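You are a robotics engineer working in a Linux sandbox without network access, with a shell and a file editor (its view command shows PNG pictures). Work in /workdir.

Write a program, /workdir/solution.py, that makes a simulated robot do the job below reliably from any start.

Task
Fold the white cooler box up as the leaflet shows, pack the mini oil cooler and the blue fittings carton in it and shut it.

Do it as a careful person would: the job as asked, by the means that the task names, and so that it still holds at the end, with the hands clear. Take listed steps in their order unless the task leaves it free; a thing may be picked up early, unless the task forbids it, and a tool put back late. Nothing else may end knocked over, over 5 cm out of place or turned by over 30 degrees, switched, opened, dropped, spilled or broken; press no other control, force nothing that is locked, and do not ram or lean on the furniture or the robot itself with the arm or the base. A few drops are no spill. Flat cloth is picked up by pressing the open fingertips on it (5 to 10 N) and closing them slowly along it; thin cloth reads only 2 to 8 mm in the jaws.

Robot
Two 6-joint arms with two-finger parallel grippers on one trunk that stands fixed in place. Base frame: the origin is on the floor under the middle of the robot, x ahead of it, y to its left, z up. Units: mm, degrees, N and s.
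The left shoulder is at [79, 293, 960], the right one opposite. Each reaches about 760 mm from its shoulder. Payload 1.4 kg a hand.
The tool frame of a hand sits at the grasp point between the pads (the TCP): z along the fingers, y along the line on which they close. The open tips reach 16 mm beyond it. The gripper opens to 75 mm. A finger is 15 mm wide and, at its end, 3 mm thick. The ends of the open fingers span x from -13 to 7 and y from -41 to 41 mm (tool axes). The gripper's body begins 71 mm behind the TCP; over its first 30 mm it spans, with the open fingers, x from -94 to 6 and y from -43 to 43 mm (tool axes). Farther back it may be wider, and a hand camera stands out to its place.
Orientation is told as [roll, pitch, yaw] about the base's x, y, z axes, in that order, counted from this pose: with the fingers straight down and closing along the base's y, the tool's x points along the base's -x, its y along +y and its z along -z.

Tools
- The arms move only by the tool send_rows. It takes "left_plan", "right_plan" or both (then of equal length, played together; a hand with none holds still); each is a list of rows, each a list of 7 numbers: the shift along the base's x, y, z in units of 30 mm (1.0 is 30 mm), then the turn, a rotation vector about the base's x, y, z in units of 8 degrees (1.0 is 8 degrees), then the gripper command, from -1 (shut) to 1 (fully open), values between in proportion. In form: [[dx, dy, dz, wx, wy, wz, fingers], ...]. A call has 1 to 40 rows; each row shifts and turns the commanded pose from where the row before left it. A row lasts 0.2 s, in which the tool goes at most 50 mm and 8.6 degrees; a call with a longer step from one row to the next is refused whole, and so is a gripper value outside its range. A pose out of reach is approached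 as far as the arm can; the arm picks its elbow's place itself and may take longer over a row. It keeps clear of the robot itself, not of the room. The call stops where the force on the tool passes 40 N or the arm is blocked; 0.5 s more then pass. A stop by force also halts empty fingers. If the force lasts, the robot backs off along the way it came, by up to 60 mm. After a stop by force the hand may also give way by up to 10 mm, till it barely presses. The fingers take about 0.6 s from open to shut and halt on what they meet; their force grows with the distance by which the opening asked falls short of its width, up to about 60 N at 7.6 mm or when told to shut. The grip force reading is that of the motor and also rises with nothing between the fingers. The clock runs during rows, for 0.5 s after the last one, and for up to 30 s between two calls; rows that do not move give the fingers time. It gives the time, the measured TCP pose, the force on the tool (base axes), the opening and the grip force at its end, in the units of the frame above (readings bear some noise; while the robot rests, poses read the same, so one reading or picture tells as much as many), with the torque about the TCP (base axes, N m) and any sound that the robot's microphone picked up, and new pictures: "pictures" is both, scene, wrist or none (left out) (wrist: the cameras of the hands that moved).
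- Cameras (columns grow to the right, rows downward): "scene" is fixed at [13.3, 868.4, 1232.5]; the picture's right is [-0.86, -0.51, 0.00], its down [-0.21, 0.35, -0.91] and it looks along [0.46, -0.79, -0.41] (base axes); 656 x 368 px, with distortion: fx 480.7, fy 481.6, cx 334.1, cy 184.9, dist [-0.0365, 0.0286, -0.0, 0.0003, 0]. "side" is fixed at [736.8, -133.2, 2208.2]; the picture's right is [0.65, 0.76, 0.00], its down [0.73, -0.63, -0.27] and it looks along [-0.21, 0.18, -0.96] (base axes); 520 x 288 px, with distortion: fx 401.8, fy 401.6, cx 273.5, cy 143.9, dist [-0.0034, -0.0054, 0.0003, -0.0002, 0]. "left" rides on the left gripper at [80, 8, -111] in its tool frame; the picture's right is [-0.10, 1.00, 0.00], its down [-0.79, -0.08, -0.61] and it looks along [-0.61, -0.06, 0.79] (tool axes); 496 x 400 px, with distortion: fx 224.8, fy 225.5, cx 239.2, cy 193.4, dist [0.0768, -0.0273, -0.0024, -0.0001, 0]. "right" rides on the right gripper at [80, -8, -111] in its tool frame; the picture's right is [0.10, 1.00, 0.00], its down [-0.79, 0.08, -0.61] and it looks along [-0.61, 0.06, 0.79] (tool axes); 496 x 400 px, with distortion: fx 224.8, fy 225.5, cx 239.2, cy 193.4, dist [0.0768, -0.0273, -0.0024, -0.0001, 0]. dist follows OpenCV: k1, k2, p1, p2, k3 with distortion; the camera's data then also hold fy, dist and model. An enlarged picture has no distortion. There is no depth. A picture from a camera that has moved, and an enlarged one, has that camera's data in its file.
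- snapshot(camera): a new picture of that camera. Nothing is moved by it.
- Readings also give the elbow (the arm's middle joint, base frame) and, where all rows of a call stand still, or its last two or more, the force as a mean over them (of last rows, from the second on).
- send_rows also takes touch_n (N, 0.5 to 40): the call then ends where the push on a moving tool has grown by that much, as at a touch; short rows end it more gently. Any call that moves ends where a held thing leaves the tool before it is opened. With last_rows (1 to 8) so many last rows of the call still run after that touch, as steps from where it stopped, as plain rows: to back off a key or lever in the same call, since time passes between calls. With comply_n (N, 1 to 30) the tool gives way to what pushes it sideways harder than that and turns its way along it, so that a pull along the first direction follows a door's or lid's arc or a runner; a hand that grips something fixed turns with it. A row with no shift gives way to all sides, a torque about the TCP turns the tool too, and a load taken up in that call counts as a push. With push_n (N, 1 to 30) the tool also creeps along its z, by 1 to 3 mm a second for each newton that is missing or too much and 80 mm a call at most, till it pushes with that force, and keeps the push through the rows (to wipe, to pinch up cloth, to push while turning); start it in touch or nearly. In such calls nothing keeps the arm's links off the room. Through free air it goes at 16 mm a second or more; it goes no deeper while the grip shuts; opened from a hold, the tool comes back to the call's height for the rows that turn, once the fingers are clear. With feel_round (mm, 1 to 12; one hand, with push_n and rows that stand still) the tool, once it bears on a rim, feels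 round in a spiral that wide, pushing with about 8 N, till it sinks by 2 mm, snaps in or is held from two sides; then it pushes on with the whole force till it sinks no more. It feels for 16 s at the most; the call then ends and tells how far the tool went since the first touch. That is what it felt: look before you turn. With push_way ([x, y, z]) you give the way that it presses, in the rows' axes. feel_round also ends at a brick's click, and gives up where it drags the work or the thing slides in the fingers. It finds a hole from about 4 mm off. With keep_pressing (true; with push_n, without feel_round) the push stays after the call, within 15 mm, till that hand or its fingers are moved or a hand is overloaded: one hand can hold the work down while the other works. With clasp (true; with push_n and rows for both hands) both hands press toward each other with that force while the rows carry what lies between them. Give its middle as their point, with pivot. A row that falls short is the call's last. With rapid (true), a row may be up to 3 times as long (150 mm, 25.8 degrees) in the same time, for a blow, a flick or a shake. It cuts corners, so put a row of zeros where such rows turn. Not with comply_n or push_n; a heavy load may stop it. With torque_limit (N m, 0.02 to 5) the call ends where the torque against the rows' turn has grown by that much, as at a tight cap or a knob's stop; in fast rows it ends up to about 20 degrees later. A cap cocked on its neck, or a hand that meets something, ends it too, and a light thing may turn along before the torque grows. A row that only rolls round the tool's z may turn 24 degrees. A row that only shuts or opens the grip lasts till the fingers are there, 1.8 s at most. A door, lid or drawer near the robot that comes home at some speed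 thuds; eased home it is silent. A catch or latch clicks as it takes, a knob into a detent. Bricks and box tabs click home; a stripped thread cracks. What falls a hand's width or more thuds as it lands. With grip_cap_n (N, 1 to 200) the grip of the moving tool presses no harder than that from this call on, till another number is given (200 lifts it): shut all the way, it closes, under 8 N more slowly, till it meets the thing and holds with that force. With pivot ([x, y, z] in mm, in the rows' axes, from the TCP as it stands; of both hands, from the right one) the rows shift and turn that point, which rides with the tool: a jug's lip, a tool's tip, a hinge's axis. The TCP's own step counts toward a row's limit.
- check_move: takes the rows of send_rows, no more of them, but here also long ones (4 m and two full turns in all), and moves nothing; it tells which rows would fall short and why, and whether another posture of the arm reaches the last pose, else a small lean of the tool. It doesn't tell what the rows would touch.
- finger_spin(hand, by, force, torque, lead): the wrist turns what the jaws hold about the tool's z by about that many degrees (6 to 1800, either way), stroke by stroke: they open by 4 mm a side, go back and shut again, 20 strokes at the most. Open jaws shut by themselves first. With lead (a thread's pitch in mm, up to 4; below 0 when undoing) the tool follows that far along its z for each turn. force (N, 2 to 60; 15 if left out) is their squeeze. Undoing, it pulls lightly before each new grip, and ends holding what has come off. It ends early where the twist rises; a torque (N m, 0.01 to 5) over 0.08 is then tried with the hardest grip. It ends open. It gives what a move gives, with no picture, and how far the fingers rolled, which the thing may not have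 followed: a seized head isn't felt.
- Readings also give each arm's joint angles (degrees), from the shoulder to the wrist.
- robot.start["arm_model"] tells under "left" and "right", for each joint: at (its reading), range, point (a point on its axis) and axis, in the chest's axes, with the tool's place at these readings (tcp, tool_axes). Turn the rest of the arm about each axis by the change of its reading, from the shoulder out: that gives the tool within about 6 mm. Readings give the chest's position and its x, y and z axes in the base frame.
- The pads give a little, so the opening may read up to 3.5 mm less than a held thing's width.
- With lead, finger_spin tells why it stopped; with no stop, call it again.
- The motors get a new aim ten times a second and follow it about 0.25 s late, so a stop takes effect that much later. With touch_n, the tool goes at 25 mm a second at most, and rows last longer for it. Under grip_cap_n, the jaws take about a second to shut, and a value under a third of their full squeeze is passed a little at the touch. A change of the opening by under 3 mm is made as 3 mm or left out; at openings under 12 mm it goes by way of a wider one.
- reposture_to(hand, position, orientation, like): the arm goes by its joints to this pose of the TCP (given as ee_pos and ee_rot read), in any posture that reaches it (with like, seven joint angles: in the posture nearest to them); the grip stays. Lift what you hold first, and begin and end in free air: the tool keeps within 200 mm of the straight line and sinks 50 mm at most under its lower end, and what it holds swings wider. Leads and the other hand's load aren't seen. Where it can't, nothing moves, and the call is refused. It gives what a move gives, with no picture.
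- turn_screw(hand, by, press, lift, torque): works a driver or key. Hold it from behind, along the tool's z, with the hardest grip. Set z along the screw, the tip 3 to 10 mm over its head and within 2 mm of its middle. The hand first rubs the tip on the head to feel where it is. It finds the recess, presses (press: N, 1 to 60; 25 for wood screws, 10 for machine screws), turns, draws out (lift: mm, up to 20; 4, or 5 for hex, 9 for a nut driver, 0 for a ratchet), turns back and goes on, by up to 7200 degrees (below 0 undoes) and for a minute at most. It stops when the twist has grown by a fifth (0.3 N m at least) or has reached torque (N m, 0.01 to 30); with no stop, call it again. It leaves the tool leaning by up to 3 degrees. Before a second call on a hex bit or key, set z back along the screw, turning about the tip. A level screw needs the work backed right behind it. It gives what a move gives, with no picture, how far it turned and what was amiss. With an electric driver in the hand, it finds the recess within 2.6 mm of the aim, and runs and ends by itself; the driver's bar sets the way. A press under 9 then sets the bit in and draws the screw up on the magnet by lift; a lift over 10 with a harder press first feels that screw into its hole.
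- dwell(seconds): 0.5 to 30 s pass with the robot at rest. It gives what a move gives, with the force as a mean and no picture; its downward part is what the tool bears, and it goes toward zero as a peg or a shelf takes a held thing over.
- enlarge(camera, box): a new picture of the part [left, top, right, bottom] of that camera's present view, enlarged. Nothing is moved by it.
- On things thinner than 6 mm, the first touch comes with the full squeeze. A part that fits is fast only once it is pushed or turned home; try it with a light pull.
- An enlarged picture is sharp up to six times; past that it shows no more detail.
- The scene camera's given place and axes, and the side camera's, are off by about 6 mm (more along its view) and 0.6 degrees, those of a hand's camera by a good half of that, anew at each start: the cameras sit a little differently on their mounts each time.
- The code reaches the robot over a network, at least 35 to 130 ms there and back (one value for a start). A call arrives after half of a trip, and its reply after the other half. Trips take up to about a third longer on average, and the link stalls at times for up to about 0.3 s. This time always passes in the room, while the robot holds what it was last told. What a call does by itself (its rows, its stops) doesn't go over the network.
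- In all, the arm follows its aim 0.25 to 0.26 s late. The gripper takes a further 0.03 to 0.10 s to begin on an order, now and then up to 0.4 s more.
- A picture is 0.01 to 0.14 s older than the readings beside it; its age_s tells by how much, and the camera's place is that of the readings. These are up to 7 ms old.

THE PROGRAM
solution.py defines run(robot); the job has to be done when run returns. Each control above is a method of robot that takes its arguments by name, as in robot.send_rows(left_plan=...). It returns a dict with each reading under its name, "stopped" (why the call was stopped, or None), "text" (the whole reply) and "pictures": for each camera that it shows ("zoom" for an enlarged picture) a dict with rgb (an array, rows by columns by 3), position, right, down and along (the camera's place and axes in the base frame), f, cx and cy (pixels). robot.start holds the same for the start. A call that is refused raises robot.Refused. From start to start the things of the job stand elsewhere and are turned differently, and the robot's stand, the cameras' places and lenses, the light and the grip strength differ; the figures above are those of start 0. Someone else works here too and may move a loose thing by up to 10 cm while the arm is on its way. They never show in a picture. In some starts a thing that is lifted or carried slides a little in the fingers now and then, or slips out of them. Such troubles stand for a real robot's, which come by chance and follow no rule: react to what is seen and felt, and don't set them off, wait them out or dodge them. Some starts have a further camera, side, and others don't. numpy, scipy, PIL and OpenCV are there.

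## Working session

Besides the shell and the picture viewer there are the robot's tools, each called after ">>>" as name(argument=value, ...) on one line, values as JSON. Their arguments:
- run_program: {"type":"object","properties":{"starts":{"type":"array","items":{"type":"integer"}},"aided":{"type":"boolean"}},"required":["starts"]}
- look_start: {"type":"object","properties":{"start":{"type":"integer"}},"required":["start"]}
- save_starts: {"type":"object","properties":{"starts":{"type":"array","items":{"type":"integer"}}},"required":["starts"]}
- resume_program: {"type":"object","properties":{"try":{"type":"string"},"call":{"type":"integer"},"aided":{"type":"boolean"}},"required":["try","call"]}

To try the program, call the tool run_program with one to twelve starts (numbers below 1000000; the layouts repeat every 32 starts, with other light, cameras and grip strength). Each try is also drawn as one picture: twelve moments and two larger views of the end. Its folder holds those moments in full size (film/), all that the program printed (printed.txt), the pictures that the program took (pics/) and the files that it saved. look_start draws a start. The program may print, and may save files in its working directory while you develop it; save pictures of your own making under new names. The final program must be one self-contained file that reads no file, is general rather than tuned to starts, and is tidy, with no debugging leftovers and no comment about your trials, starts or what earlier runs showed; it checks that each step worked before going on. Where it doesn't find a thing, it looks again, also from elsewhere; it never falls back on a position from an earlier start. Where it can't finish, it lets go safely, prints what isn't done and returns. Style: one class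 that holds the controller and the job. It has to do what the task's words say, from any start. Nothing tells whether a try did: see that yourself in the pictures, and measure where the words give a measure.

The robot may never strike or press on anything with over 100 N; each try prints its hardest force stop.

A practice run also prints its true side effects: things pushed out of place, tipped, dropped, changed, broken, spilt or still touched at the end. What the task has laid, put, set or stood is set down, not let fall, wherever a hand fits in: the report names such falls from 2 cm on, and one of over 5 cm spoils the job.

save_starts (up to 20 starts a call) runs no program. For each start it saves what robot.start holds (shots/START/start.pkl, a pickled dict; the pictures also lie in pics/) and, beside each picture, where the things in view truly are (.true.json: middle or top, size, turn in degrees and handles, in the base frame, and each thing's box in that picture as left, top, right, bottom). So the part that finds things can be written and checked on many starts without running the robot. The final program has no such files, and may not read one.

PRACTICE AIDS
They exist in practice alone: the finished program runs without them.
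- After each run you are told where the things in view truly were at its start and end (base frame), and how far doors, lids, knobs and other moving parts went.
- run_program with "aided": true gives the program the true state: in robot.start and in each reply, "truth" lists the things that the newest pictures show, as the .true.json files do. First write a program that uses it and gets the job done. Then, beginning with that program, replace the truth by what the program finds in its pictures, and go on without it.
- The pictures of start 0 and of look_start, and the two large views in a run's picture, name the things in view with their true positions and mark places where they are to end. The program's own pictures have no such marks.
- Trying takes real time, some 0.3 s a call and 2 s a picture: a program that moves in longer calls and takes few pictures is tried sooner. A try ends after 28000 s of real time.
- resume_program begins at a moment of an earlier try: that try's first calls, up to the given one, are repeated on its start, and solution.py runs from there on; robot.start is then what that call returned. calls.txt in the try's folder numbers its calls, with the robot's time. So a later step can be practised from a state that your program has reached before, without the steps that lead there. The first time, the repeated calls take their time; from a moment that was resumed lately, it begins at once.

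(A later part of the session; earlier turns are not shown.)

```bash
cd /workdir; cat src/g_steps.py
```

```text
    # ---- The steps. Each has a maker of keys, whose arguments span the postures to choose from: the place along
    # a crease, the fingers' tilt along it, and which way round the hand is (spin).

    def crease_line(s,name,along=0):
        point,out,axis=crease(name); return at(s.box,point+axis*along),s.box_way(*out),s.box_way(*axis)
    def nip_keys(s,name,along,tilt,spin,top):
        """One fingertip presses beside a crease, the other's pad takes the lying flap by its edge and swings it up."""
        point,out,axis=s.crease_line(name,along*spin); inset,press=6,22; wide=flap_length(name)+inset+7
        def key(angle,width,press=0,side=0,outer=0,up=0,**more):
            cos,sin=cos_sin(angle); R=axes(out*sin-UP*cos+axis*tan(tilt),spin*axis)
            contact=np.array([corner(R,-UP)[0],-np.sign(R[:,1]@out)*(width/2+1.5+np.clip(angle/5,-1.5,1.5)),16])
            return Key(pose(point-out*inset+UP*(up+1.5),R,contact),-press*UP-side*out,width,contact,moment=-axis*outer*width/1000,**more)
        grip=partial(key,width=wide-9,press=press,side=press*.22,shut=True,firm=True)
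        return [key(-1,wide,up=12),key(-1,wide,1.5,rows=4),key(-1,wide,press,outer=3,rows=3),grip(-1,outer=2,rows=6),grip(top/2,outer=-4),grip(top,outer=-4),
                key(top,wide+5,press,rows=2),key(top-15,wide+8,rows=2),key(0,wide+8,up=35)]
    def nips(s,name):
        along,top=({26:0},{42:0,34:6}) if name=='WT' else(spread(.05,SPAN[name]),{50:0,42:3,34:6}); options=variants(s.nip_keys,name,along=along,tilt=spread(.4,7),spin=EITHER,top=top)
        return options,[n for n in HINGE if name in chain(n) or name=='WT' and n in('RF','LF')]
    def nip(s,name):
        hand,keys=s.begin(*s.nips(name)); s.expect(**{name:20})
        s.move(hand,*keys[1:3]); s.move(hand,*keys[3:6],grip_cap_n=11.5 if name=='WT' else 13); s.call('dwell',seconds=3); s.move(hand,*keys[6:],grip_cap_n=200)
    def pinch_keys(s,name,along,tilt,spin,skew):
        """The keys that take a flap by its faces, and a maker of further ones that hold it at an angle to the table."""
        point,out,axis=crease(name); point=point+axis*along; out,axis=s.box_way(*out),s.box_way(*axis); length=flap_length(name)
        hinge=lambda front:at(s.box@panel(name,{**s.folds,'FW':front}),point); start=sum(s.folds[n] for n in chain('IW' if name=='WT' else name)); first=max(start+skew*(start<50),40)
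        headroom=hinge(s.folds['FW'])[2]+length*cos_sin(start)[1]-TABLE-6; depth=min(length*.75-13.7,headroom/cos_sin(first)[1]); cos,sin=cos_sin(first-start)
        def key(angle,width=3,force=ZERO,back=0,off=0,lag=0,front=s.folds['FW'],**more):
            c,n=cos_sin(angle); flap=out*c+UP*n; fingers=-rot(-axis*lag)@flap; R=axes(fingers+axis*tan(tilt),spin*axis); contact=corner(R,fingers)*(1,0,1)
            return Key(pose(hinge(front)+flap*(length*cos-depth+back)+(UP*c-out*n)*off,R,contact),force,width,contact,shut=width==3,**more)
        return [key(first,22,back=depth+6,off=6.5-length*sin),key(first,22,off=6.5-length*sin,rows=4),key(first,rows=5)],first,key
    def turn_keys(s,name,**posture):
        """A flap is bent beyond the angle that it is to keep."""
        entry,first,key=s.pinch_keys(name,**posture); over=OVERBEND[name]; rest=.64*over-5; far=min(over,142); last=min(over,154); press=-3*UP
        return [*entry,*(key(angle,force=press) for angle in np.linspace(first,far-4,3)[1:]),key(last,force=-26*UP if over>140 else press,lag=last-far,rows=5),
                key(far-8,force=press,rows=3),key(rest,force=press),key(rest,20,rows=2),key(rest,20,back=30)]
    def pinches(s,make,name,**more):
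        options=variants(make,name,along=spread(.05,SPAN[name]),tilt=spread(.2,12,22,30,37),spin=EITHER,skew={15:0,28:2.6},**more)
        return options,[n for n in HINGE if name in chain(n) or n in chain(name)]
    def turns(s,name): return s.pinches(s.turn_keys,name)
    def turn(s,name):
        hand,keys=s.begin(*s.turns(name)); over=OVERBEND[name]; s.expect(**{name:.64*over-7}); s.move(hand,keys[1]); s.move(hand,*keys[2:5],grip_cap_n=50)
        if s.width(hand)<1: raise Trouble('the flap is not in the fingers')
        s.move(hand,keys[5],grip_cap_n=50 if over<150 else 14); s.call('dwell',seconds=1 if name=='TK' else 6); s.move(hand,*keys[6:],grip_cap_n=40)
    def hoist_keys(s,name,top,**posture):
        """The front wall is drawn up by the inner wall."""
        entry,first,key=s.pinch_keys(name,**posture); start,ahead=s.folds['FW'],s.folds['WT']+s.folds['IW']; rest=.62*top-7
        def up(front):
            cos,sin=cos_sin(front); return key(max(first,front+ahead+3),force=s.box_way(0,sin,cos)*3.5,front=front,rows=3)
        return [*entry,*map(up,np.linspace(start,top,4)[1:]),key(rest+ahead,front=rest,rows=3),key(rest+ahead,20,front=rest,rows=2),key(rest+ahead,20,back=32,front=rest)]
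    def base_pins(s,swept): return partial(s.pins_on,[(0,30),(40,30),(-40,30),(0,10)],22,swept)
    def hoists(s): return *s.pinches(s.hoist_keys,'WT',top={88:0,75:4}),s.base_pins([cloud({'FW':88,'WT':25},['IW'])])
    def hoist(s):
        hand,keys=s.begin(*s.hoists()); s.expect(FW=45); s.move(hand,keys[1]); s.move(hand,*keys[2:6],grip_cap_n=50)
        if s.width(hand)<1: raise Trouble('the flap is not in the fingers')
        s.call('dwell',seconds=3); s.move(hand,*keys[6:],grip_cap_n=40)
    def ear_keys(s,name,tilt,spin,gain,over):
        """An ear is gripped from above and turned in."""
        side,(x,y),(_,out)=HINGE[name]; way=np.sign(x); start,stands=s.folds[name],s.folds[side]
        def key(angle,width,place=None,upright=90,depth=15,**more):
            frame=lambda angle:s.box@panel(name,{side:upright,name:angle}); R=frame(angle)[:3,:3]@axes((-way,tan(tilt)*out,0),(0,spin*out,0))
            return Key(pose(at(frame(angle if place is None else place),(way*(134.4-depth),y+out*(31+4*(spin>0)),0)),R),width=width,**more)
        first=start+gain; rest=.57*over-2; back=max(rest,first); grip=partial(key,width=3,shut=True)
        return [key(first,30,start,stands,-14),key(first,30,start,stands,rows=3),grip(first,rows=5),*map(grip,np.linspace(first,over,6)[1:]),
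                grip((over+back)/2),grip(back,force=-2.5*UP,rows=5),key(back,20,rest,rows=2),key(back,20,rest,depth=-16)]
    def ears(s,name):
        overs={152:0,**{over:40-over*.1 for over in(120,95,70) if over>s.folds[name]*1.75+40}}
        spots=[(0,0),(50,0),(-50,0),(0,185),(0,-94),(50,185),(-50,185),(0,94),(0,265)]; swept=[cloud({**s.folds,name:angle},[name]) for angle in(45,90,150)]
        return variants(s.ear_keys,name,tilt=spread(.2,12,24),spin=EITHER,gain={0:0,28:4},over=overs),HINGE,partial(s.pins_on,spots,12,swept)
    def ear(s,name):
        hand,keys=s.begin(*s.ears(name)); s.expect(**{name:85})
        s.move(hand,keys[1]); s.move(hand,*keys[2:8],grip_cap_n=30); s.call('dwell',seconds=4); s.move(hand,*keys[8:],grip_cap_n=200)
    def roll_keys(s,along,tilt,spin):
        """One fingertip pushes the inner wall up, over and down, with the other behind the front wall; then they grip the double wall and rock."""
        _,out,axis=s.crease_line('FW'); front,inner=s.folds['FW'],s.folds['WT']+s.folds['IW']
        def key(point,lean,width,force,rows):
            R=s.slant(lean,tilt,spin); contact=(corner(R,-UP)[0],-np.sign(R[:,1]@out)*(width/2+1.5),16)
            return Key(pose(point,R,contact),force,width,contact,rows)
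        def push(wall,flap,force,lean=38,width=37,back=0,rows=3):
            bend=s.folds['IW']+1.5*force; T=s.box@panel('IW',{'FW':max(wall,front),'WT':max(flap,inner)-bend,'IW':bend})
            return key(at(T,(along,-145,-1.5-back)),lean,width,T[:3,2]*force,rows)
        def astride(y,z,lean,press,inward): return key(s.on_box(along,y,z),lean,(y+77)/cos_sin(lean)[0],-press*UP-inward*out,4)
        def rock(angle,z,up): return shut.but(T=about(s.on_box(along,-73,z),-axis*angle)@shut.T,force=up*UP-3*out,rows=3)
        shut=astride(-61,22,0,4,2).but(shut=True,rows=6); loose=rock(-4,30,-3); free=loose.slack(shut=False,width=32,rows=4)
        over=[push(0,0,0,back=16),push(front+6,inner+2,.6),push(89,inner+12,2.3),push(89,58,6,34),push(74,50,.6),push(89,60,2,34),
              astride(-49,54,24,6.5,-.5),astride(-47,45,15,8,-1.5),astride(-46,36,10,11,-1.5),astride(-47,24,4,11,0)]
        above=free.but(T=shift(UP*55)@free.T,rows=4)
        return [*(over if inner<150 else[above,free]),shut,rock(7,19,2),rock(0,19,-2),rock(-6,30,-8),rock(-12,30,-8),rock(-18,30,-8),loose,free,above]
    def rolls(s):
        swept=[cloud({**s.folds,'FW':90,'WT':0,'IW':angle},['FW','IW']) for angle in(60,90)]
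        return variants(s.roll_keys,along=spread(.05,20),tilt=spread(.15,12,25),spin=EITHER),HINGE,s.base_pins(swept)
    def press_over(s,hand,keys):
        """Brings the inner wall down. The ears may prop it up; they spring back if it is eased off."""
        def reaches(*keys):
            for key in keys:
                with suppress(Slipped): s.move(hand,key)
            return at(s.true_pose(hand),key.contact)[2]<at(key.T,key.contact)[2]+8
        down=reaches(*keys[1:4],*keys[6:9]) or any(reaches(*keys[4:9]) for _ in range(3))
        if not(down and reaches(keys[9])): raise Trouble('the inner wall does not go down')
    def roll(s):
        hand,keys=s.begin(*s.rolls()); s.outcomes=[{name:s.folds[name] for name in chain('IW')},*UNROLLED,LOCKED]; s.expect(spread=7,**UNROLLED[0])
        if len(keys)>11: s.press_over(hand,keys[:-9])
        else: s.move(hand,keys[1])
        s.move(hand,keys[-9],grip_cap_n=40)
        if not 6<s.width(hand)<30: raise Trouble('the wall is not in the fingers')
        for _ in range(3):
            if s.width(hand)>12: s.move(hand,*keys[-8:-6],grip_cap_n=50)
        for key in keys[-6:-3]:
            if s.clicks<2: s.move(hand,key,grip_cap_n=40)
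        s.move(hand,keys[-3]); s.move(hand,*keys[-2:],grip_cap_n=200)
    def carry_keys(s,goal,side,along,tilt,spin):
        """The box is dragged by one of its standing sides."""
        way=HINGE[side][2][0]; T=panel(side,s.folds); R=T[:3,:3]@axes((-way,tan(tilt),0),(0,spin,0))
        def key(t,width,depth=18,**more): return Key(between(s.box,goal,t)@pose(at(T,(way*(136.5-depth),along,0)),R),width=width,**more)
        return [key(0,26,-14),key(0,26,rows=3),key(0,3,rows=5,shut=True),*(key(t,3,force=-1.5*UP,shut=True,rows=2) for t in(.25,.5,.75,1)),key(1,22,rows=2),key(1,22,-14)]
    def carries(s,goal):
        return variants(s.carry_keys,goal,side={'RS':0,'LS':0},along={20:0,0:1,-25:2},tilt=spread(.1,15,30),spin=EITHER),HINGE
    def carry(s,goal):
        hand,keys=s.begin(*s.carries(goal)); s.move(hand,keys[1]); s.expect(goal)
        s.move(hand,*keys[2:7],grip_cap_n=30); s.settle(hand,3,1); s.move(hand,*keys[7:],grip_cap_n=200)
    def slides(s,hand,goal,press=12.5):
        """For each spot of the flat blank by which a hand can slide it to a goal: (cost, spot, keys, spheres)."""
        obstacles=s.obstacles()
        for spot in whole([(115,0),(115,-95),(115,92),(105,195),(50,-145),(45,267),(55,94)]):
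            if abs(spot[0])>110 and s.folds['RS' if spot[0]>0 else 'LS']>5: continue
            points=np.array([at(between(s.box,goal,t),(*spot,1.5)) for t in np.linspace(0,1,5)])
            for lean in(12,24,36,48):
                keys=[pressing(point,leaning(hand,point,lean,-45*SIDE[hand]),press*(.56*way/(norm(way)+.7)-UP),rows=3) for point,way in zip(points,np.gradient(points,axis=0))]
                room=s.room(hand,keys,obstacles)
                if room: yield lean+8*s.tried[hand,spot],spot,keys,room[0]; break
    def slide_plan(s,goal):
        best=(np.inf,)
        for pair in itertools.product(*(s.slides(hand,goal) for hand in HANDS)):
            costs,spots,keys,taken=zip(*pair); span=norm(np.subtract(*spots)); distance=min(map(gap,*taken)); cost=sum(costs)-min(span,300)*.3+max(0,30-distance)
            if span>180 and distance>0 and cost<best[0]: best=(cost,spots,dict(zip(HANDS,keys)))
        if len(best)==1: raise NoRoom
        return best[1:]
    def slide(s,goal):
        """Both hands press on the flat blank and slide it."""
        def both(keys,step=30): s.play({hand:s.rows(hand,keys(hand),step) for hand in HANDS})
        spots,keys=s.slide_plan(goal); s.tried.update(zip(HANDS,spots)); was=s.box; s.rise(); s.goto({h:s.hover(h,keys[h][0]) for h in HANDS}); s.check(*HANDS)
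        if apart(s.box,was)[0]>14: raise Trouble('the blank has moved')
        down=keys['left'][0].force[2]*UP; count=1+int(max(apart(path[0].T,path[-1].T)[0] for path in keys.values())/35); s.expect(goal)
        both(lambda h:touch_down(keys[h][0].but(force=down))); both(lambda h:[keys[h][0].but(rows=2)]+[key.but(rows=count) for key in keys[h][1:]],99)
        both(lambda h:[s.key[h].but(T=s.true_pose(h),force=down,rows=2)],99)
    def shift_keys(s,name,goal,tilt,spin,end,play):
        """One of the goods is taken by its long sides and set down at a goal, either way round."""
        start,width=s.goods[name],SIZE[name][1]; goal=goal@TF(rot(UP*end),ZERO); grasp=pose(UP*9,axes((tan(tilt),0,-1),(spin,0,0)))
        def key(T,z,width,**more): return Key(shift(UP*z)@T@grasp,width=width,**more)
        hold=partial(key,width=width,shut=True)
        return [key(start,36,width+play),key(start,0,width+play,rows=4),hold(start,0,rows=5),hold(start,70,rows=3),hold(goal,70),hold(goal,54),
                hold(goal,4,rows=5),hold(goal,0,force=-2*UP,rows=3),key(goal,0,width+6,rows=2),key(goal,50,width+6,rows=4)]
    def shifts(s,name,goal):
        return variants(s.shift_keys,name,goal,tilt=spread(.2,12,24,36),spin=EITHER,end={0:0,180:0},play={24:0,10:15}),[name,*filter(s.packed,SIZE)]
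    def shift(s,name,goal):
        hand,keys=s.begin(*s.shifts(name,goal),goods=[name]); s.missing.add(name); s.move(hand,keys[1]); s.move(hand,keys[2],grip_cap_n=25)
        if not 20<s.width(hand)<SIZE[name][1]+5: raise Trouble('the %s is not in the fingers'%name)
        s.load=hand; s.move(hand,keys[3]); s.goto({hand:keys[4]}); s.goods[name]=goal; s.move(hand,keys[5]); s.settle(hand)
        s.move(hand,*keys[6:8]); s.load=None; s.move(hand,*keys[8:],grip_cap_n=200)
    def drag_keys(s,name,way,along,lean,roll):
        """A fingertip presses on one of the goods and draws it along the table."""
        start=at(s.goods[name],(along*SIZE[name][0],0,26)); R=leaning('right',start,lean,roll); down=pressing(start,R,-12*UP); pull=down.force+7*unit(way)
        return [*touch_down(down),down.but(force=pull,rows=2),pressing(start+way,R,pull,rows=10),pressing(start+way,R,down.force,rows=3)]
    def drag(s,name,way):
        options=variants(s.drag_keys,name,way,along=spread(12,.3),lean={15:0,28:1,40:3,50:6},roll=spread(.02,45,90))
        hand,keys=s.begin(options,[name],goods=[name]); s.missing.add(name); s.move(hand,*keys[1:]); s.goods[name]=shift(way)@s.goods[name]
        s.move(hand,keys[-1].but(T=s.true_pose(hand),rows=2))
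    def lift_keys(s,name,along,tilt,spin,share):
        """The lid is raised by one of its standing flaps; the hand turns by a share of the lid's angle."""
        point,out,axis=crease(name); start,top=s.folds['BW'],68; frame=lambda angle:s.box@panel(name,{**s.folds,'BW':angle}); R=frame(start)[:3,:3]@axes(-out+axis*tan(tilt),spin*axis)
        def key(angle,width,depth=16,pull=0,**more):
            cos,sin=cos_sin(angle)
            return Key(pose(at(frame(angle),point+out*(36.5-depth)+axis*along),rot(s.box_way(share*(angle-start),0,0))@R),s.box_way(0,-sin,cos)*pull,width,**more)
        grip=partial(key,width=3,shut=True); rest=.6*top-8
        return [key(start,26,-14),key(start,26,rows=3),grip(start,rows=5),*(grip(angle,pull=2,rows=2) for angle in np.linspace(start,top,5)[1:]),
                grip(rest,rows=3),key(rest,22,rows=2),key(rest,22,-14)]
    def lifts(s):
        options=variants(s.lift_keys,'TK',along=spread(.05,35),tilt=spread(.15,15,30),spin=EITHER,share={.72:0})
        for name,way in(('RW',1),('LW',-1)): options+=variants(s.lift_keys,name,along={0:0},tilt={0:0,-15*way:1.5},spin=EITHER,share={.15:.7,.4:2})
        spots=[at(inv(s.box)@s.goods[name],(x*SIZE[name][0],0,26)) for x in(0,.25,-.25) for name in SIZE]
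        return options,HINGE,partial(s.pins_on,spots,16,[cloud({**s.folds,'BW':70},['LID','TK','RW','LW'])])
    def lift(s):
        hand,keys=s.begin(*s.lifts()); s.expect(BW=26); s.move(hand,keys[1]); s.move(hand,*keys[2:7],grip_cap_n=20); s.call('dwell',seconds=3); s.move(hand,*keys[7:],grip_cap_n=200)
    def slant(s,lean,tilt,spin):
        """Tool axes that close across the box, with the fingers leaning towards its back."""
        cos,sin=cos_sin(lean); return axes(s.box_way(tan(tilt),sin,-cos),s.box_way(spin,0,0))
    def wall_pins(s,hand):
        """The ways for a hand to press on the front wall, from the best on."""
        def make(along,tilt,lean,spin): return [pressing(s.on_box(along,-68.5,47),s.slant(lean,tilt,spin),s.box_way(0,4,-15))]
        options=variants(make,along=spread(.1,25),tilt=spread(.15,15,28),lean={40:0,30:3},spin=EITHER)
        return [(cost,make()[0],taken) for cost,_,_,make,taken in s.postures(options,HINGE,[hand])]
    def push_keys(s,along,tilt,spin,lean):
        """The shut fingers go under the lid's end and push it up and over."""
        start=s.folds['BW']+s.folds['LID']; cos,sin=cos_sin(lean); R=axes(s.box_way(tan(tilt),-sin,-cos),s.box_way(0,1,0))@rot(UP*spin)
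        def key(angle,force,back=0,up=0,rows=2):
            wall=min(90,angle-s.folds['LID']*ramp(angle,150,start)); T=s.box@panel('LID',{'BW':wall,'LID':angle-wall})
            if angle<90-lean:
                way=s.box_way(0,-cos,sin); contact=leading(R,way,25)-25*UP; point=at(T,(along,250,0)); force=s.box_way(0,-force,0)/cos_sin(angle)[1]
            else:
                way=T[:3,2]; contact=corner(R,way); point=at(T,(along,np.interp(angle,(70,105),(226,200)),-1.5)); force=way*force
            return Key(pose(point-way*back+UP*up,R,contact),force,0,contact,rows)
        return [key(start,0,45,24),key(start,0,10,rows=3),*(key(angle,1.6 if angle<95 else 2.5) for angle in np.linspace(start+4,150,8))]
    def pushes(s):
        return variants(s.push_keys,along=spread(.1,30),tilt=spread(.15,15,30),spin={90:0,-90:0,180:0},lean={32:0,40:2.4}),HINGE,s.wall_pins
    def tuck_keys(s,along,tilt,spin):
        """One fingertip bends the tuck flap and draws it down behind the front wall; the other keeps the lid down and presses it home."""
        rest,radius=s.folds['TK'],24
        def span(outer,inner,force,on_lid=False,**more):
            _,y,z=(inner-outer)@s.box[:3,:3]; width=np.hypot(y,z)-1.5; R=s.slant(np.degrees(np.arctan2(z,y)),tilt,spin); side=np.sign(R[:,1]@(inner-outer))
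            contact=np.array([corner(R,-UP)[0],side*(width/2+1.5 if on_lid else -width/2),16])
            return Key(pose(inner if on_lid else outer,R,contact),force,width,contact,**more)
        def bend(angle,flap,play=None,up=0,**more):
            wall=90 if play is None else 87; folds={'BW':wall,'LID':angle-wall,'TK':flap}; T=s.box@panel('TK',folds); cos,sin=cos_sin(flap)
            normal=120*ramp(flap,rest,98)/radius; force=T[:3,2]*normal+T[:3,1]*(230-normal*(radius+133*cos))/133/sin; outer=at(T,(along,249.7+radius,-1.5))+UP*up
            return span(outer,outer+s.box_way(0,46,36) if play is None else at(s.box@panel('LID',folds),(along,206,-1.5-play)),force*(up==0),**more)
        def home(angle,y,z,press,up=0,**more):
            return span(s.on_box(along,y,z+up),at(s.box@panel('LID',{'BW':89,'LID':angle-89}),(along,206,-1.5))+UP*up,-press*UP,True,**more)
        return [bend(150,rest,up=25),bend(150,rest,up=8),bend(152,rest+8,rows=4),bend(153,80,8,rows=6),bend(154,93,4,rows=3),bend(157,104,2,rows=3),bend(163,107,1,rows=3),
                bend(170,103,0,rows=4),home(173,-67,56,3,rows=4),home(180.5,-72,54,5,rows=4),home(180.5,-72,54,11,rows=3),home(180.5,-72,54,0,45,rows=8)]
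    def tucks(s): return variants(s.tuck_keys,along=spread(.1,20),tilt=spread(.15,12,24),spin=EITHER),[*HINGE,*SIZE]
    def stop_keys(s,along,tilt,spin):
        """The shut fingers stand on the table behind the back wall."""
        def key(y,z,press=0,rows=1): return pressing(s.on_box(along,y,z),s.slant(-32,tilt,spin),-press*UP,rows=rows)
        return [key(92,120),key(92,80),key(88,5,rows=2),key(75,3,rows=3),key(75,-1.5,2,2),key(75,-1.5,16,3)]
    def stops(s): return variants(s.stop_keys,along=spread(.1,20),tilt=spread(.15,15,28),spin=EITHER),[*HINGE,*SIZE]
    def shut(s):
        """One hand pushes the lid over, hands it on to the other and then backs the box while that one tucks it in."""
        pusher,keys=s.begin(*s.pushes()); tucker=OTHER[pusher]; s.outcomes=[{name:s.folds[name] for name in SHUT},*SPRUNG,SHUT]
        s.move(pusher,*keys[1:]); s.expect(spread=5,BW=90,LID=60)
        tuck,stop=s.choose(*s.tucks(),hands=[tucker])[1],s.choose(*s.stops(),hands=[pusher])[1]; pin=s.pins.pop(tucker).slack(rows=2)
        s.move(tucker,pin,pin.but(T=pin.T@shift((0,0,-75)),rows=3),tuck()[0])
        if not s.look(tucker,search=(0,0))[0].found or s.folds['LID']<45: raise Trouble('the lid did not come over')
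        s.move(tucker,tuck()[1]); s.settle(tucker); s.move(tucker,tuck()[2]); behind=stop()
        s.move(pusher,keys[-1].slack(T=shift(UP*25)@keys[-1].T,rows=4),*behind[:3]); s.settle(pusher); s.move(pusher,*behind[3:])
        keys=tuck(); s.move(tucker,keys[3]); s.expect(spread=6,BW=86,LID=67,TK=76); was=s.box; s.look(tucker,search=(0,0)); keys=[key.but(T=s.box@inv(was)@key.T,rows=key.rows) for key in keys]
        for key in keys[4:7]: s.move(tucker,key); s.settle(tucker,1.5,3)
        s.move(tucker,*keys[7:9]); s.move(pusher,behind[4].slack(rows=2),*behind[2::-1]); s.goto({pusher:Key(PARK[pusher])})
        s.move(tucker,*keys[9:11]); s.call('dwell',seconds=8); s.move(tucker,keys[11])
```

```bash
cd /workdir; cat src/h_job.py
```

```text
    # ---- Keeping track

    def look(s,*hands,search=(120,40)):
        """Takes a picture with each of these hands; gives the pictures, each of which tells whether it shows the box."""
        views=[s.picture(hand) for hand in hands]
        for view in views: view.found=s.fit(view,*search)
        return views
    def lookouts(s):
        """Takes the open hands to one lookout after another."""
        for poses in LOOKOUTS: s.rise(); s.goto({h:s.hover(h,Key(poses[h],width=75)) for h in HANDS}); yield
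    def survey(s):
        """Finds the blank, the goods and the free part of the table."""
        views,unfitted=[],HANDS
        for _ in s.lookouts():
            unfitted=[hand for hand in unfitted if not s.fit_fingers(hand)]
            for hand in HANDS: views+=s.look(hand,search=(120,40) if any(view.found for view in views) else(280,180))
        if not any(view.found for view in views): raise Unfinished('find the blank')
        for view in views: view.eye=s.eye(view,s.state)
        for name in SIZE:
            if not s.spot(name,views,380): raise Unfinished('find the '+name)
        s.chart(views)
    def check(s,*hands,goods=()):
        """Makes sure that the box, or else these goods, are still to be seen near where they were."""
        views=s.look(*hands,search=(0,0) if goods else(120,40))
        if not(all(s.spot(name,views,12) or s.spot(name,views,120) for name in goods) if goods else any(view.found for view in views)):
            s.missing.update(goods); raise Trouble('something is not where it was')
    def review(s):
        """Looks, from the lookouts too if need be, until it is known where things are and how the flaps stand."""
        s.rise(); found=False
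        if s.outcomes: next(s.lookouts()); s.decide([s.picture(hand) for hand in HANDS],s.outcomes); s.outcomes=[]
        for i,_ in enumerate(itertools.chain([None],s.lookouts())):
            views=s.look(*(h for h in HANDS if i or norm((s.key[h].T-PARK[h])[:2,3])>5)); found|=any(view.found for view in views)
            s.missing={name for name in s.missing if not(s.spot(name,views,15) or s.spot(name,views,380 if i else 120))}
            if found and not s.missing and not s.unsure(): return
        if s.missing or not found: raise Unfinished('find the '+(min(s.missing) if found else 'box'))
    def until(s,what,done,step,places=None,tries=8):
        """Repeats a step until what it is for is seen to be done. Where it has no room, the box is brought to another place."""
        for _ in range(tries):
            if done(): return
            try: step()
            except NoRoom:
                if places: s.bring(places); continue
            except Trouble: s.let_go()
            s.review()
        if not done(): raise Unfinished(what)

    # ---- Making room

    def swept(s,*stops):
        """The cells of the chart that the box covers on its way through these poses."""
        parts=[cloud(s.folds,[name]) for name in PANELS]; poses=[between(a,b,t) for a,b in zip((s.box,*stops),stops) for t in np.linspace(0,1,7)]
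        return footprint(*(at(T,part) for T in poses for part in parts))
    def in_the_way(s,name,area): return not s.packed(name) and(grown(footprint(outline_of(name,s.goods[name])),4)&area).any()
    def route(s,places):
        """The best of these places for the box, the stops on a way there that keeps off the furniture, and the room that this takes."""
        best=(np.inf,)
        for place,detour in itertools.product(places,((0,0,0),(-45,0,0),(-45,-45,0),(0,-45,0))):
            goal=lying(*place); stops=[shift(detour)@between(s.box,goal,.5)]*any(detour)+[goal]; area=s.swept(*stops)
            cost=np.dot(apart(s.box@MIDDLE,goal@MIDDLE),(1,3))+2*norm(detour)+400*s.tried[place]+150*sum(s.in_the_way(name,area) for name in SIZE)
            cost+=5*(grown(area,4)&s.blocked).sum()+50*(area&s.blocked).sum()
            if cost<best[0]: best=(cost,place,stops,area)
        return best
    def park(s,name,area):
        """Puts one of the goods down on the table, off an area of the chart."""
        others=footprint(*(outline_of(n,T) for n,T in s.goods.items() if n!=name)); rated=[]
        free=~grown(area|s.blocked|others,6)&(CHART[...,:2]>s.edges+10).all(2); distance=cv2.distanceTransform(free.astype('u1'),cv2.DIST_L2,3)*CELL
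        for x,y,yaw in itertools.product(range(300,660,20),range(-340,200,20),range(-60,120,30)):
            goal=lying(x,y,yaw,TABLE); cells=((at(goal,rim(rectangle(*SIZE[name][:2]),30))-CHART[0,0])/CELL).round().astype(int); room=distance[cells[:,0],cells[:,1]].min()
            reach=goal[:3,3]-SHOULDER['right']
            if room>0: rated.append((.3*max(norm(reach[:2]),450)+.05*abs(reach@goal[:3,1])+.05*apart(goal,s.goods[name])[0]-min(room,40),goal))
        if not rated: raise NoRoom
        goals=[goal for _,goal in sorted(rated,key=itemgetter(0))[:80:4]]
        for goal in goals:
            with suppress(NoRoom): return s.shift(name,goal)
        s.drag(name,90*unit((goals[0]-s.goods[name])[:3,3]+(1e-6,0,0)))
    def advance(s,goal):
        """Takes the box as far towards a goal as one hold allows."""
        flat=s.is_flat(); parts=1+int(np.divide(apart(s.box@MIDDLE,goal@MIDDLE),(170,42)).max()) if flat else 1
        for more in(1,2,4):
            with suppress(NoRoom): return(s.slide if flat else s.carry)(between(s.box,goal,1/parts/more))
        raise NoRoom
    def is_flat(s): return max(s.folds['RS'],s.folds['LS'])<60
    def lies_at(s,goal): return np.less(apart(s.box@MIDDLE,goal@MIDDLE),(24,6) if s.is_flat() else(12,3.5)).all()
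    def bring(s,places):
        _,place,stops,area=s.route(places); s.tried[place]+=1
        for name in SIZE: s.until('move the %s aside'%name,lambda:not s.in_the_way(name,area),partial(s.park,name,area))
        for stop in stops: s.until('move the box',partial(s.lies_at,stop),partial(s.advance,stop),tries=9)

    # ---- The job

    def stand(s,name,least,places):
        s.until('fold the flap '+name,lambda:s.folds[name]>=least,lambda:s.nip(name) if s.folds[name]<15.5 else s.turn(name),places)
    def fold_front(s):
        """The wall top has to give before the inner wall does: only then do the two spring down into the slots."""
        if s.folds['FW']<75: s.clicks=0
        if s.folds['FW']+s.folds['WT']+s.folds['IW']<15.5: s.nip('WT')
        elif s.folds['FW']<30: s.hoist()
        else: s.roll()
    def pack(s,name):
        try: s.shift(name,s.box@BERTH[name])
        except NoRoom: s.park(name,s.swept(s.box))
    def packed(s,name):
        """Whether one of the goods lies within the walls, with room for the lid's flaps round it."""
        outline=outline_of(name,inv(s.box)@s.goods[name])
        return s.folds['FW']>80 and(abs(outline[:,:2]-(0,3))<(80,56)).all()
    def is_locked(s): return s.clicks>=2 and s.folds['FW']>75 and not s.outcomes
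    def lid(s): return s.folds['BW']+s.folds['LID']
    def work(s):
        s.survey()
        for name in sorted(FOR_SIDE,key=lambda name:s.route(FOR_SIDE[name])[0]): s.bring(FOR_SIDE[name]); s.stand(name,78,FOR_SIDE[name])
        s.bring(FOR_FRONT)
        for name in('RF','LF','LB','RB'): s.until('fold the ear '+name,lambda:s.folds[name]>=70,partial(s.ear,name),FOR_FRONT)
        s.until('lock the front wall',s.is_locked,s.fold_front,FOR_FRONT,tries=12)
        for name in SIZE: s.until('pack the '+name,partial(s.packed,name),partial(s.pack,name),tries=8)
        s.bring(FOR_WINGS)
        for name,least in(('RW',87),('LW',87),('TK',42)): s.stand(name,least,FOR_WINGS)
        s.bring(FOR_LID)
        s.until('shut the lid',lambda:s.lid()>150,lambda:s.lift() if s.folds['BW']<15 else s.shut(),FOR_LID)
        if s.lid()<174: raise Unfinished('keep the lid down')
def run(robot):
    job=Job(robot)
    try: job.work()
    except(Trouble,Unfinished,robot.Refused) as why: job.let_go(); print('Not done: could not',why)
```

```bash
cd /workdir; cat src/b_const.py src/c_head.py src/e_move.py src/f_plan.py
```

```text
# ---- What is estimated from the pictures

# Each arm has joint offsets, sag under its own weight, a tilt of its shoulder and an error in its camera's mount.
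# SHAKE is the part of a camera's error that changes from picture to picture.
CAMERA={'left':slice(0,24),'right':slice(24,48),'scene':slice(48,54)}
CAMERAS,SHAKE,BOX,FOLDS=slice(0,54),slice(54,60),slice(60,63),slice(63,77)
DRIFT=.004
FOLD={name:FOLDS.start+i for i,name in enumerate(HINGE)}
ARM_DOUBT=[1,1.5,1.5,2.5,1.5,1.5]+[.01,.15,.25,.5,.8,.01]+[3,3,3,.5,.5,.3]+[3,3,3,.3,.3,.3]
DOUBT=np.r_[ARM_DOUBT,ARM_DOUBT,[5]*3,[.5]*3,[.3]*3,[.08]*3,[300,300,180],[.2]*len(HINGE)]
BALL=np.array([unit(v) for v in itertools.product((-1,0,1),repeat=3) if any(v)])
def reckon(hand,q,error):
    """Where a tool truly is when its joints read q."""
    return shoulder_tilt(hand,error)@fk(hand,q+error[:6]+error[6:12]*weight_torques(hand,q))
def shoulder_tilt(hand,error): return shift(SHOULDER[hand])@twist(error[12:18])@shift(-SHOULDER[hand])
def around(centre,radius,step):
    """A grid of places round a pose."""
    offsets=np.arange(-radius,radius+.1,step); return centre[:3,3]+[(x,y,0) for x in offsets for y in offsets]
def hunt(view,probes,rate,places,guess,turn,step):
    """Tries a thing's probe points at these places, turned both ways from a guess; gives the best rating and pose."""
    best=(-np.inf,guess); seen=at(inv(view.eye),places).astype('f4')[:,None]; count=int(np.ceil(np.radians(turn)*norm(probes[:,:2]).max()/step))
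    for angle in np.linspace(-turn,turn,2*count+1):
        R=guess[:3,:3]@rot(UP*angle); rating=rate(view,project(view.camera,seen+(probes@R.T@view.eye[:3,:3]).astype('f4')))
        if rating.max()>best[0]: best=(rating.max(),TF(R,places[rating.argmax()]))
    return best
def vote(view,colour,pixels):
    """From -0.5 to 0.5 by how much the pixels have that colour; 0 where they are hidden."""
    return sample(view.votes[colour],pixels)
def on_top(xs,ys,z=26): return [(x,y,z) for x in xs for y in ys]
def rate_cooler(view,pixels):
    """Dark fins in a grey frame, between red caps."""
    fins,frame,caps=np.split(pixels,[15,33],1); mean=lambda colour,part:vote(view,colour,part).mean(1)
    return mean('dark',fins)-mean('dark',frame)+.4*mean('grey',frame)+.2*mean('red',caps)-.1
def rate_carton(view,pixels):
    """Blue inside its outline and none beside it."""
    inside,high,low=np.split(vote(view,'blue',pixels),3,1); return inside.mean(1)-np.minimum(high,low).mean(1)
def ring(length,width,z): return on_top((-27,-9,9,27),(-width,width),z)+on_top((-length,length),(-9,0,9),z)
LOOKS={COOLER:('dark',rate_cooler,np.array(on_top((-41,-20,0,20,41),(-13.5,0,13.5))+on_top((-25,25),(-21,-6.7,6.7,21))+on_top((-48,48),(-13.5,-4,0,4,13.5))+on_top((-66,66),(0,),17))),
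       CARTON:('blue',rate_carton,np.array(ring(38,15,26)+ring(42,19,26)+ring(42,19,0)))}
CELL=5
CHART=np.stack(np.meshgrid(np.arange(140,860.,CELL),np.arange(-480,640.,CELL),[TABLE],indexing='ij'),-1)[:,:,0]
def footprint(*parts):
    """The cells of the chart that the hulls of these sets of points cover."""
    mask=np.zeros(CHART.shape[:2],'u1')
    for points in parts: fill(mask,((points-CHART[0,0])/CELL)[:,1::-1])
    return mask>0
def box_footprint(box,folds): return footprint(*(at(box,cloud(folds,[n])) for n in PANELS))
def outline_of(name,T):
    """Points round and along the top of one of the goods."""
    length,width,height=SIZE[name]; return at(T,np.vstack([rim(rectangle(length,w),9) for w in(width,width/3)])+UP*height)
class Job:
    """The controller and the job."""
    def __init__(s,robot):
        s.robot=robot; s.last=dict(robot.start); s.clicks=0; s.tried=Counter()
        s.mounts={h:inv(tool_pose(s.last,h))@camera_pose(robot.start['pictures'][h]) for h in HANDS}
        s.card={}; s.goods={}; s.missing=set(); s.outcomes=[]; s.furniture=np.zeros((0,3))
        state=np.zeros(len(DOUBT)); state[BOX]=(450,50,0); s.covariance=np.diag(DOUBT**2); s.believe(state)
        s.commanded,s.key,s.pins={},{},{}; s.lag={h:np.zeros(6) for h in HANDS}; s.trail=dict.fromkeys(HANDS,FRICTION); s.load=None; s.anchor(*HANDS)
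    def call(s,name,**arguments):
        reply=getattr(s.robot,name)(**arguments); s.last.update(reply); s.clicks+=str(reply.get('heard')).count('click')
        return reply
    def width(s,hand): return s.last[hand+'_width']
    def on_box(s,*point): return at(s.box,point)
    def box_way(s,*vector): return s.box[:3,:3]@vector

    # ---- Moving the soft arms

    def anchor(s,*hands):
        """Takes the hands' commands up from where they are."""
        for hand in hands:
            s.commanded[hand]=tool_pose(s.last,hand); s.key[hand]=Key(s.true_pose(hand),width=s.width(hand))
    def command(s,hand,key):
        """The pose to command for the arm to come to rest at a key and exert its force."""
        q,before=s.joints_for(hand,key.T),s.joints_for(hand,s.key[hand].T)
        if q is None: raise Trouble('a pose is out of reach')
        if before is not None: s.lag[hand]=np.clip(s.lag[hand]+(q-before)/.15,-1,1)
        s.key[hand]=key; give=strain(hand,q,key.contact,key.force,key.moment); give*=min(1,TRAVEL/(apart(fk(hand,q+give),fk(hand,q))[0]+1))
        friction=s.trail[hand]*s.lag[hand]*ramp(norm(key.force),14,0)
        return fk(hand,np.clip(q+give+friction,JOINT_LOW+.4,JOINT_HIGH-.4))
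    def play(s,plans,**options):
        """Takes each hand through its keys, one to a row where the rows' limits allow."""
        if any(s.joints_for(hand,key.T) is None for hand,keys in plans.items() for key in keys): raise Trouble('a pose is out of reach')
        rows={hand:[] for hand in plans}; total=0
        for i in range(max(map(len,plans.values()))):
            steps={}
            for hand,keys in plans.items():
                was,T=s.commanded[hand],s.command(hand,keys[min(i,len(keys)-1)]); s.commanded[hand]=T
                steps[hand]=np.r_[(T[:3,3]-was[:3,3])/30,rotvec(T[:3,:3]@was[:3,:3].T)/8]
            count=1+int(max(max(norm(step[:3])/1.64,norm(step[3:])/1.06) for step in steps.values())); total+=count
            for hand,step in steps.items():
                fingers=-1 if s.key[hand].shut else np.clip(s.key[hand].width/37.5-1,-1,1); rows[hand]+=[np.r_[step/count,fingers].tolist()]*count
        for i in range(0,total,40):
            reply=s.call('send_rows',**{hand+'_plan':rows[hand][i:i+40] for hand in plans},**options)
            why=reply['stopped'] or next((name for name in reply if 'out of reach' in name),None)
            if why: s.anchor(*plans)
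            if why and 'held thing' in why: s.load=None; raise Slipped(why)
            if why: raise Trouble(why)
    def rows(s,hand,keys,step=30):
        start,found=s.key[hand],[]
        for key in keys:
            distance,angle=apart(start.T,key.T); count=max(key.rows,int(np.ceil(max(distance/step,angle/7))))
            found+=[start.towards(key,(i+1)/count) for i in range(count)]; start=key
        return found
    def move(s,hand,*keys,**options):
        """Moves one hand. The other, if it pins the box down, bears part of the sideways load."""
        rows=s.rows(hand,keys); pin=s.pins.get(OTHER[hand]); plans={hand:rows}
        if pin: plans[OTHER[hand]]=[pin.but(force=pin.force-.45*row.force*(1,1,0)) for row in rows]
        s.play(plans,**options)
    def miss(s,hand):
        key=s.key[hand]; return at(key.T,key.contact)-at(s.true_pose(hand),key.contact)
    def trim(s,hand):
        """Has the commands make up for half of what the joints fall short, and gives the other half."""
        half=(s.joints_for(hand,s.key[hand].T)-s.joints(hand))/2; s.commanded[hand]=fk(hand,ik(hand,s.commanded[hand])-half)
        return half
    def settle(s,hand,tolerance=1.5,tries=2):
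        """Brings a hand to its key; what it misses is put down in equal parts to the joints' offsets and to their friction."""
        for _ in range(tries):
            if norm(s.miss(hand))<tolerance: return
            half,lag=s.trim(hand),s.lag[hand]; s.trail[hand]=np.clip(s.trail[hand]+half*lag,.3*FRICTION,1.8*FRICTION); s.lag[hand]=np.clip(lag+half/.05,-1,1)
            s.play({hand:[s.key[hand]]})
    def hover(s,hand,key):
        """A key above this one, clear of the box."""
        height=max(70,cloud(s.folds)[:,2].max()+27)+TABLE-at(key.T,TIP)[2]
        return key.slack(T=raised(hand,key.T,max(height,0)))
    def rise(s):
        plans={}; s.pins={}
        for hand,key in s.key.items():
            above=s.hover(hand,key)
            if apart(above.T,key.T)[0]>3: plans[hand]=s.rows(hand,[key.slack(rows=2)]*bool(key.force.any())+[above])
        if plans: s.play(plans)
    def let_go(s):
        """Sets down what a hand carries, opens it, draws the fingers back along themselves and lifts both hands."""
        for hand in sorted(HANDS,key=lambda hand:hand in s.pins):
            key=s.key[hand]
            if hand==s.load and s.width(hand)>15:
                with suppress(Trouble): s.move(hand,key.slack(T=shift(UP*(TABLE+6-at(key.T,TIP)[2]))@key.T,shut=True),touch_n=6)
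            if at(s.key[hand].T,TIP)[2]<TABLE+cloud(s.folds)[:,2].max()+25:
                key=s.key[hand].slack(shut=False,width=0 if hand in s.pins else min(75,s.width(hand)+12),rows=3)
                with suppress(Trouble): s.play({hand:s.rows(hand,[key,key.but(T=shift(UP*8)@key.T@shift((0,0,-25)),rows=3)])},grip_cap_n=200)
        s.load=None
        with suppress(Trouble): s.rise()
    def sweep(s,start,goal):
        """The rows that take the joints straight from keys to others, and how much room the arms have on the way."""
        ends={h:[s.joints_for(h,keys.get(h,start[h]).T) for keys in(start,goal)] for h in HANDS}; count=1
        if any(q is None for pair in ends.values() for q in pair): raise Trouble('a pose is out of reach')
        while True:
            joints={h:np.linspace(*ends[h],count+1) for h in HANDS}; poses={h:[reckon(h,q,s.state[CAMERA[h]]) for q in joints[h]] for h in goal}
            if all(np.less(apart(*pair),(46,8)).all() for path in poses.values() for pair in zip(path,path[1:])): break
            count+=1+count//8
        plans={}
        for hand,path in poses.items():
            heights=np.array([at(T,TIP)[2] for T in path]); lifts=np.maximum(0,np.linspace(heights[0],heights[-1],count+1)-heights)
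            plans[hand]=[goal[hand].but(T=shift(UP*lift)@T) for T,lift in zip(path[1:-1],lifts[1:])]+[goal[hand]]
        arms=[[spheres(h,joints[h][i+1],max(start[h].width,goal.get(h,start[h]).width)) for h in HANDS] for i in range(count)]
        return plans,min(min(gap(*pair),off_platform(np.vstack(pair))+10) for pair in arms)
    def goto(s,goal):
        """Goes through free air, by way of the parking places if the arms would meet."""
        park={h:goal[h].but(T=PARK[h]) for h in goal}; best=(-np.inf,)
        for route in[[goal],*([{h:park[h]},{OTHER[h]:goal[OTHER[h]]},{h:goal[h]}] for h in goal if len(goal)>1),[park,goal]]:
            legs=[s.sweep({**s.key,**ChainMap(*route[:i][::-1])},leg) for i,leg in enumerate(route)]; room=min(room for _,room in legs)
            if room>best[0]+3: best=(room,legs)
            if room>6: break
        for plans,_ in best[1]: s.play(plans)
        for hand in goal: s.trail[hand]=(s.trail[hand]+FRICTION)/2; s.trim(hand)

    # ---- Choosing postures

    def obstacles(s,ignore=(),*swept):
        """Points on whatever stands up from the table, and on what a step will sweep, in the base frame."""
        box=np.vstack([cloud(s.folds,[n for n in PANELS if n not in ignore or n is None]),*swept])
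        return np.vstack([at(s.box,box[box[:,2]>8]),s.furniture,*(outline_of(n,T) for n,T in s.goods.items() if n not in ignore)])
    def room(s,hand,keys,obstacles,margin=4):
        """For each key the spheres that the arm takes up, and what the posture costs; None if there is no room for it."""
        joints,taken=[],[]
        for key in keys:
            q=s.joints_for(hand,key.T)
            if q is None or slack(q)<4 or q[2]<30: return None
            joints.append(q)
        for key,q in zip(keys,joints):
            outline=skin(round(key.width)); loaded=q+strain(hand,q,key.contact,key.force)
            if slack(loaded)<1.5 or(at(key.T,outline)[:,2]+.12*(outline[:,2]-16)).min()<TABLE-3.5: return None
            if key.firm and apart(fk(hand,loaded),fk(hand,q))[0]>TRAVEL+4: return None
            if key.force[2]<-8 and(at(key.T,key.contact)[:2]<s.edges+12).any(): return None
            taken.append(np.vstack([spheres(hand,q,key.width),spheres(hand,loaded,key.width)]))
            if off_platform(taken[-1])<3 or len(obstacles) and clearance(key.T,key.width,obstacles)<margin: return None
        return np.array(taken),max(0,20-min(map(slack,joints)))*.5
    def postures(s,options,ignore=(),hands=HANDS):
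        """The options that have room, from the cheapest on: (least cost from here on, cost, hand, maker of the keys, spheres)."""
        obstacles=s.obstacles(ignore); rated=[(cost+8*s.tried[label(hand,make)],hand,make) for cost,make in options for hand in hands]
        for cost,hand,make in sorted(rated,key=itemgetter(0)):
            found=s.room(hand,make(),obstacles)
            if found: yield cost,cost+found[1],hand,make,found[0]
    def choose(s,options,ignore=(),pins=None,hands=HANDS):
        """The best posture, as (hand, maker of its keys, key with which the other hand pins the box or None)."""
        best=(np.inf,); pins=pins and lru_cache(pins)
        for least,cost,hand,make,taken in s.postures(options,ignore,hands):
            for more,pin,beside in pins(OTHER[hand]) if pins else[(0,None,None)]:
                if cost+more>=best[0]: break
                distance=gap(np.vstack(taken),beside[0]) if pin else 50; crossed=SIDE[hand]*(beside[0,0,1]-taken[0,0,1]) if pin else 0
                total=cost+more+max(0,50-distance)*.5+max(0,crossed)*.1
                if distance>0 and total<best[0]: best=(total,hand,make,pin)
            if least>best[0]-2: break
        if len(best)==1: raise NoRoom
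        return best[1:]
    def pins_on(s,spots,press,swept,hand):
        """The ways for a hand to press on one of these spots of the box, from the best on: (cost, key, spheres)."""
        obstacles=s.obstacles(SIZE,*swept); found=[]
        for(i,spot),lean,swing,roll in itertools.product(enumerate(spots),(8,20,32,44,54),(0,-30,30,-60,60),(0,-45,45,-90,90)):
            point=s.on_box(*np.r_[spot,1.5][:3]); key=pressing(point,leaning(hand,point,lean,roll,swing)); force=bearable(hand,key,press); key.force=-force*UP
            room=force and s.room(hand,[key],obstacles,10)
            if room: found.append((i*1.5+lean*.1+abs(swing)*.05+abs(roll)*.02+(press-force)*1.2,key,room[0]))
        return sorted(found,key=itemgetter(0))
    def begin(s,options,ignore=(),pins=None,goods=()):
        """Chooses a posture, pins the box if need be and brings the hand to its first key. Gives the hand and its keys."""
        hand,make,pin=s.choose(options,ignore,pins); other=OTHER[hand]; s.tried[label(hand,make)]+=1; was,first=s.box,make()[0]
        s.rise(); s.goto({hand:s.hover(hand,first),other:s.hover(other,pin or Key(PARK[other],width=s.key[other].width))})
        s.check(*[other]*bool(pin),hand,goods=goods)
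        if np.greater(apart(make()[0].T,first.T),(14,7)).any(): raise Trouble('things have moved')
        if pin:
            pin=pin.but(T=s.box@inv(was)@pin.T); keys=touch_down(pin)
            s.move(other,keys[0]); s.settle(other); s.move(other,*keys[1:]); s.pins[other]=pin
        s.move(hand,make()[0]); s.settle(hand); s.look(hand,search=(0,0)); keys=make(); s.move(hand,keys[0]); s.settle(hand)
        return hand,keys
```

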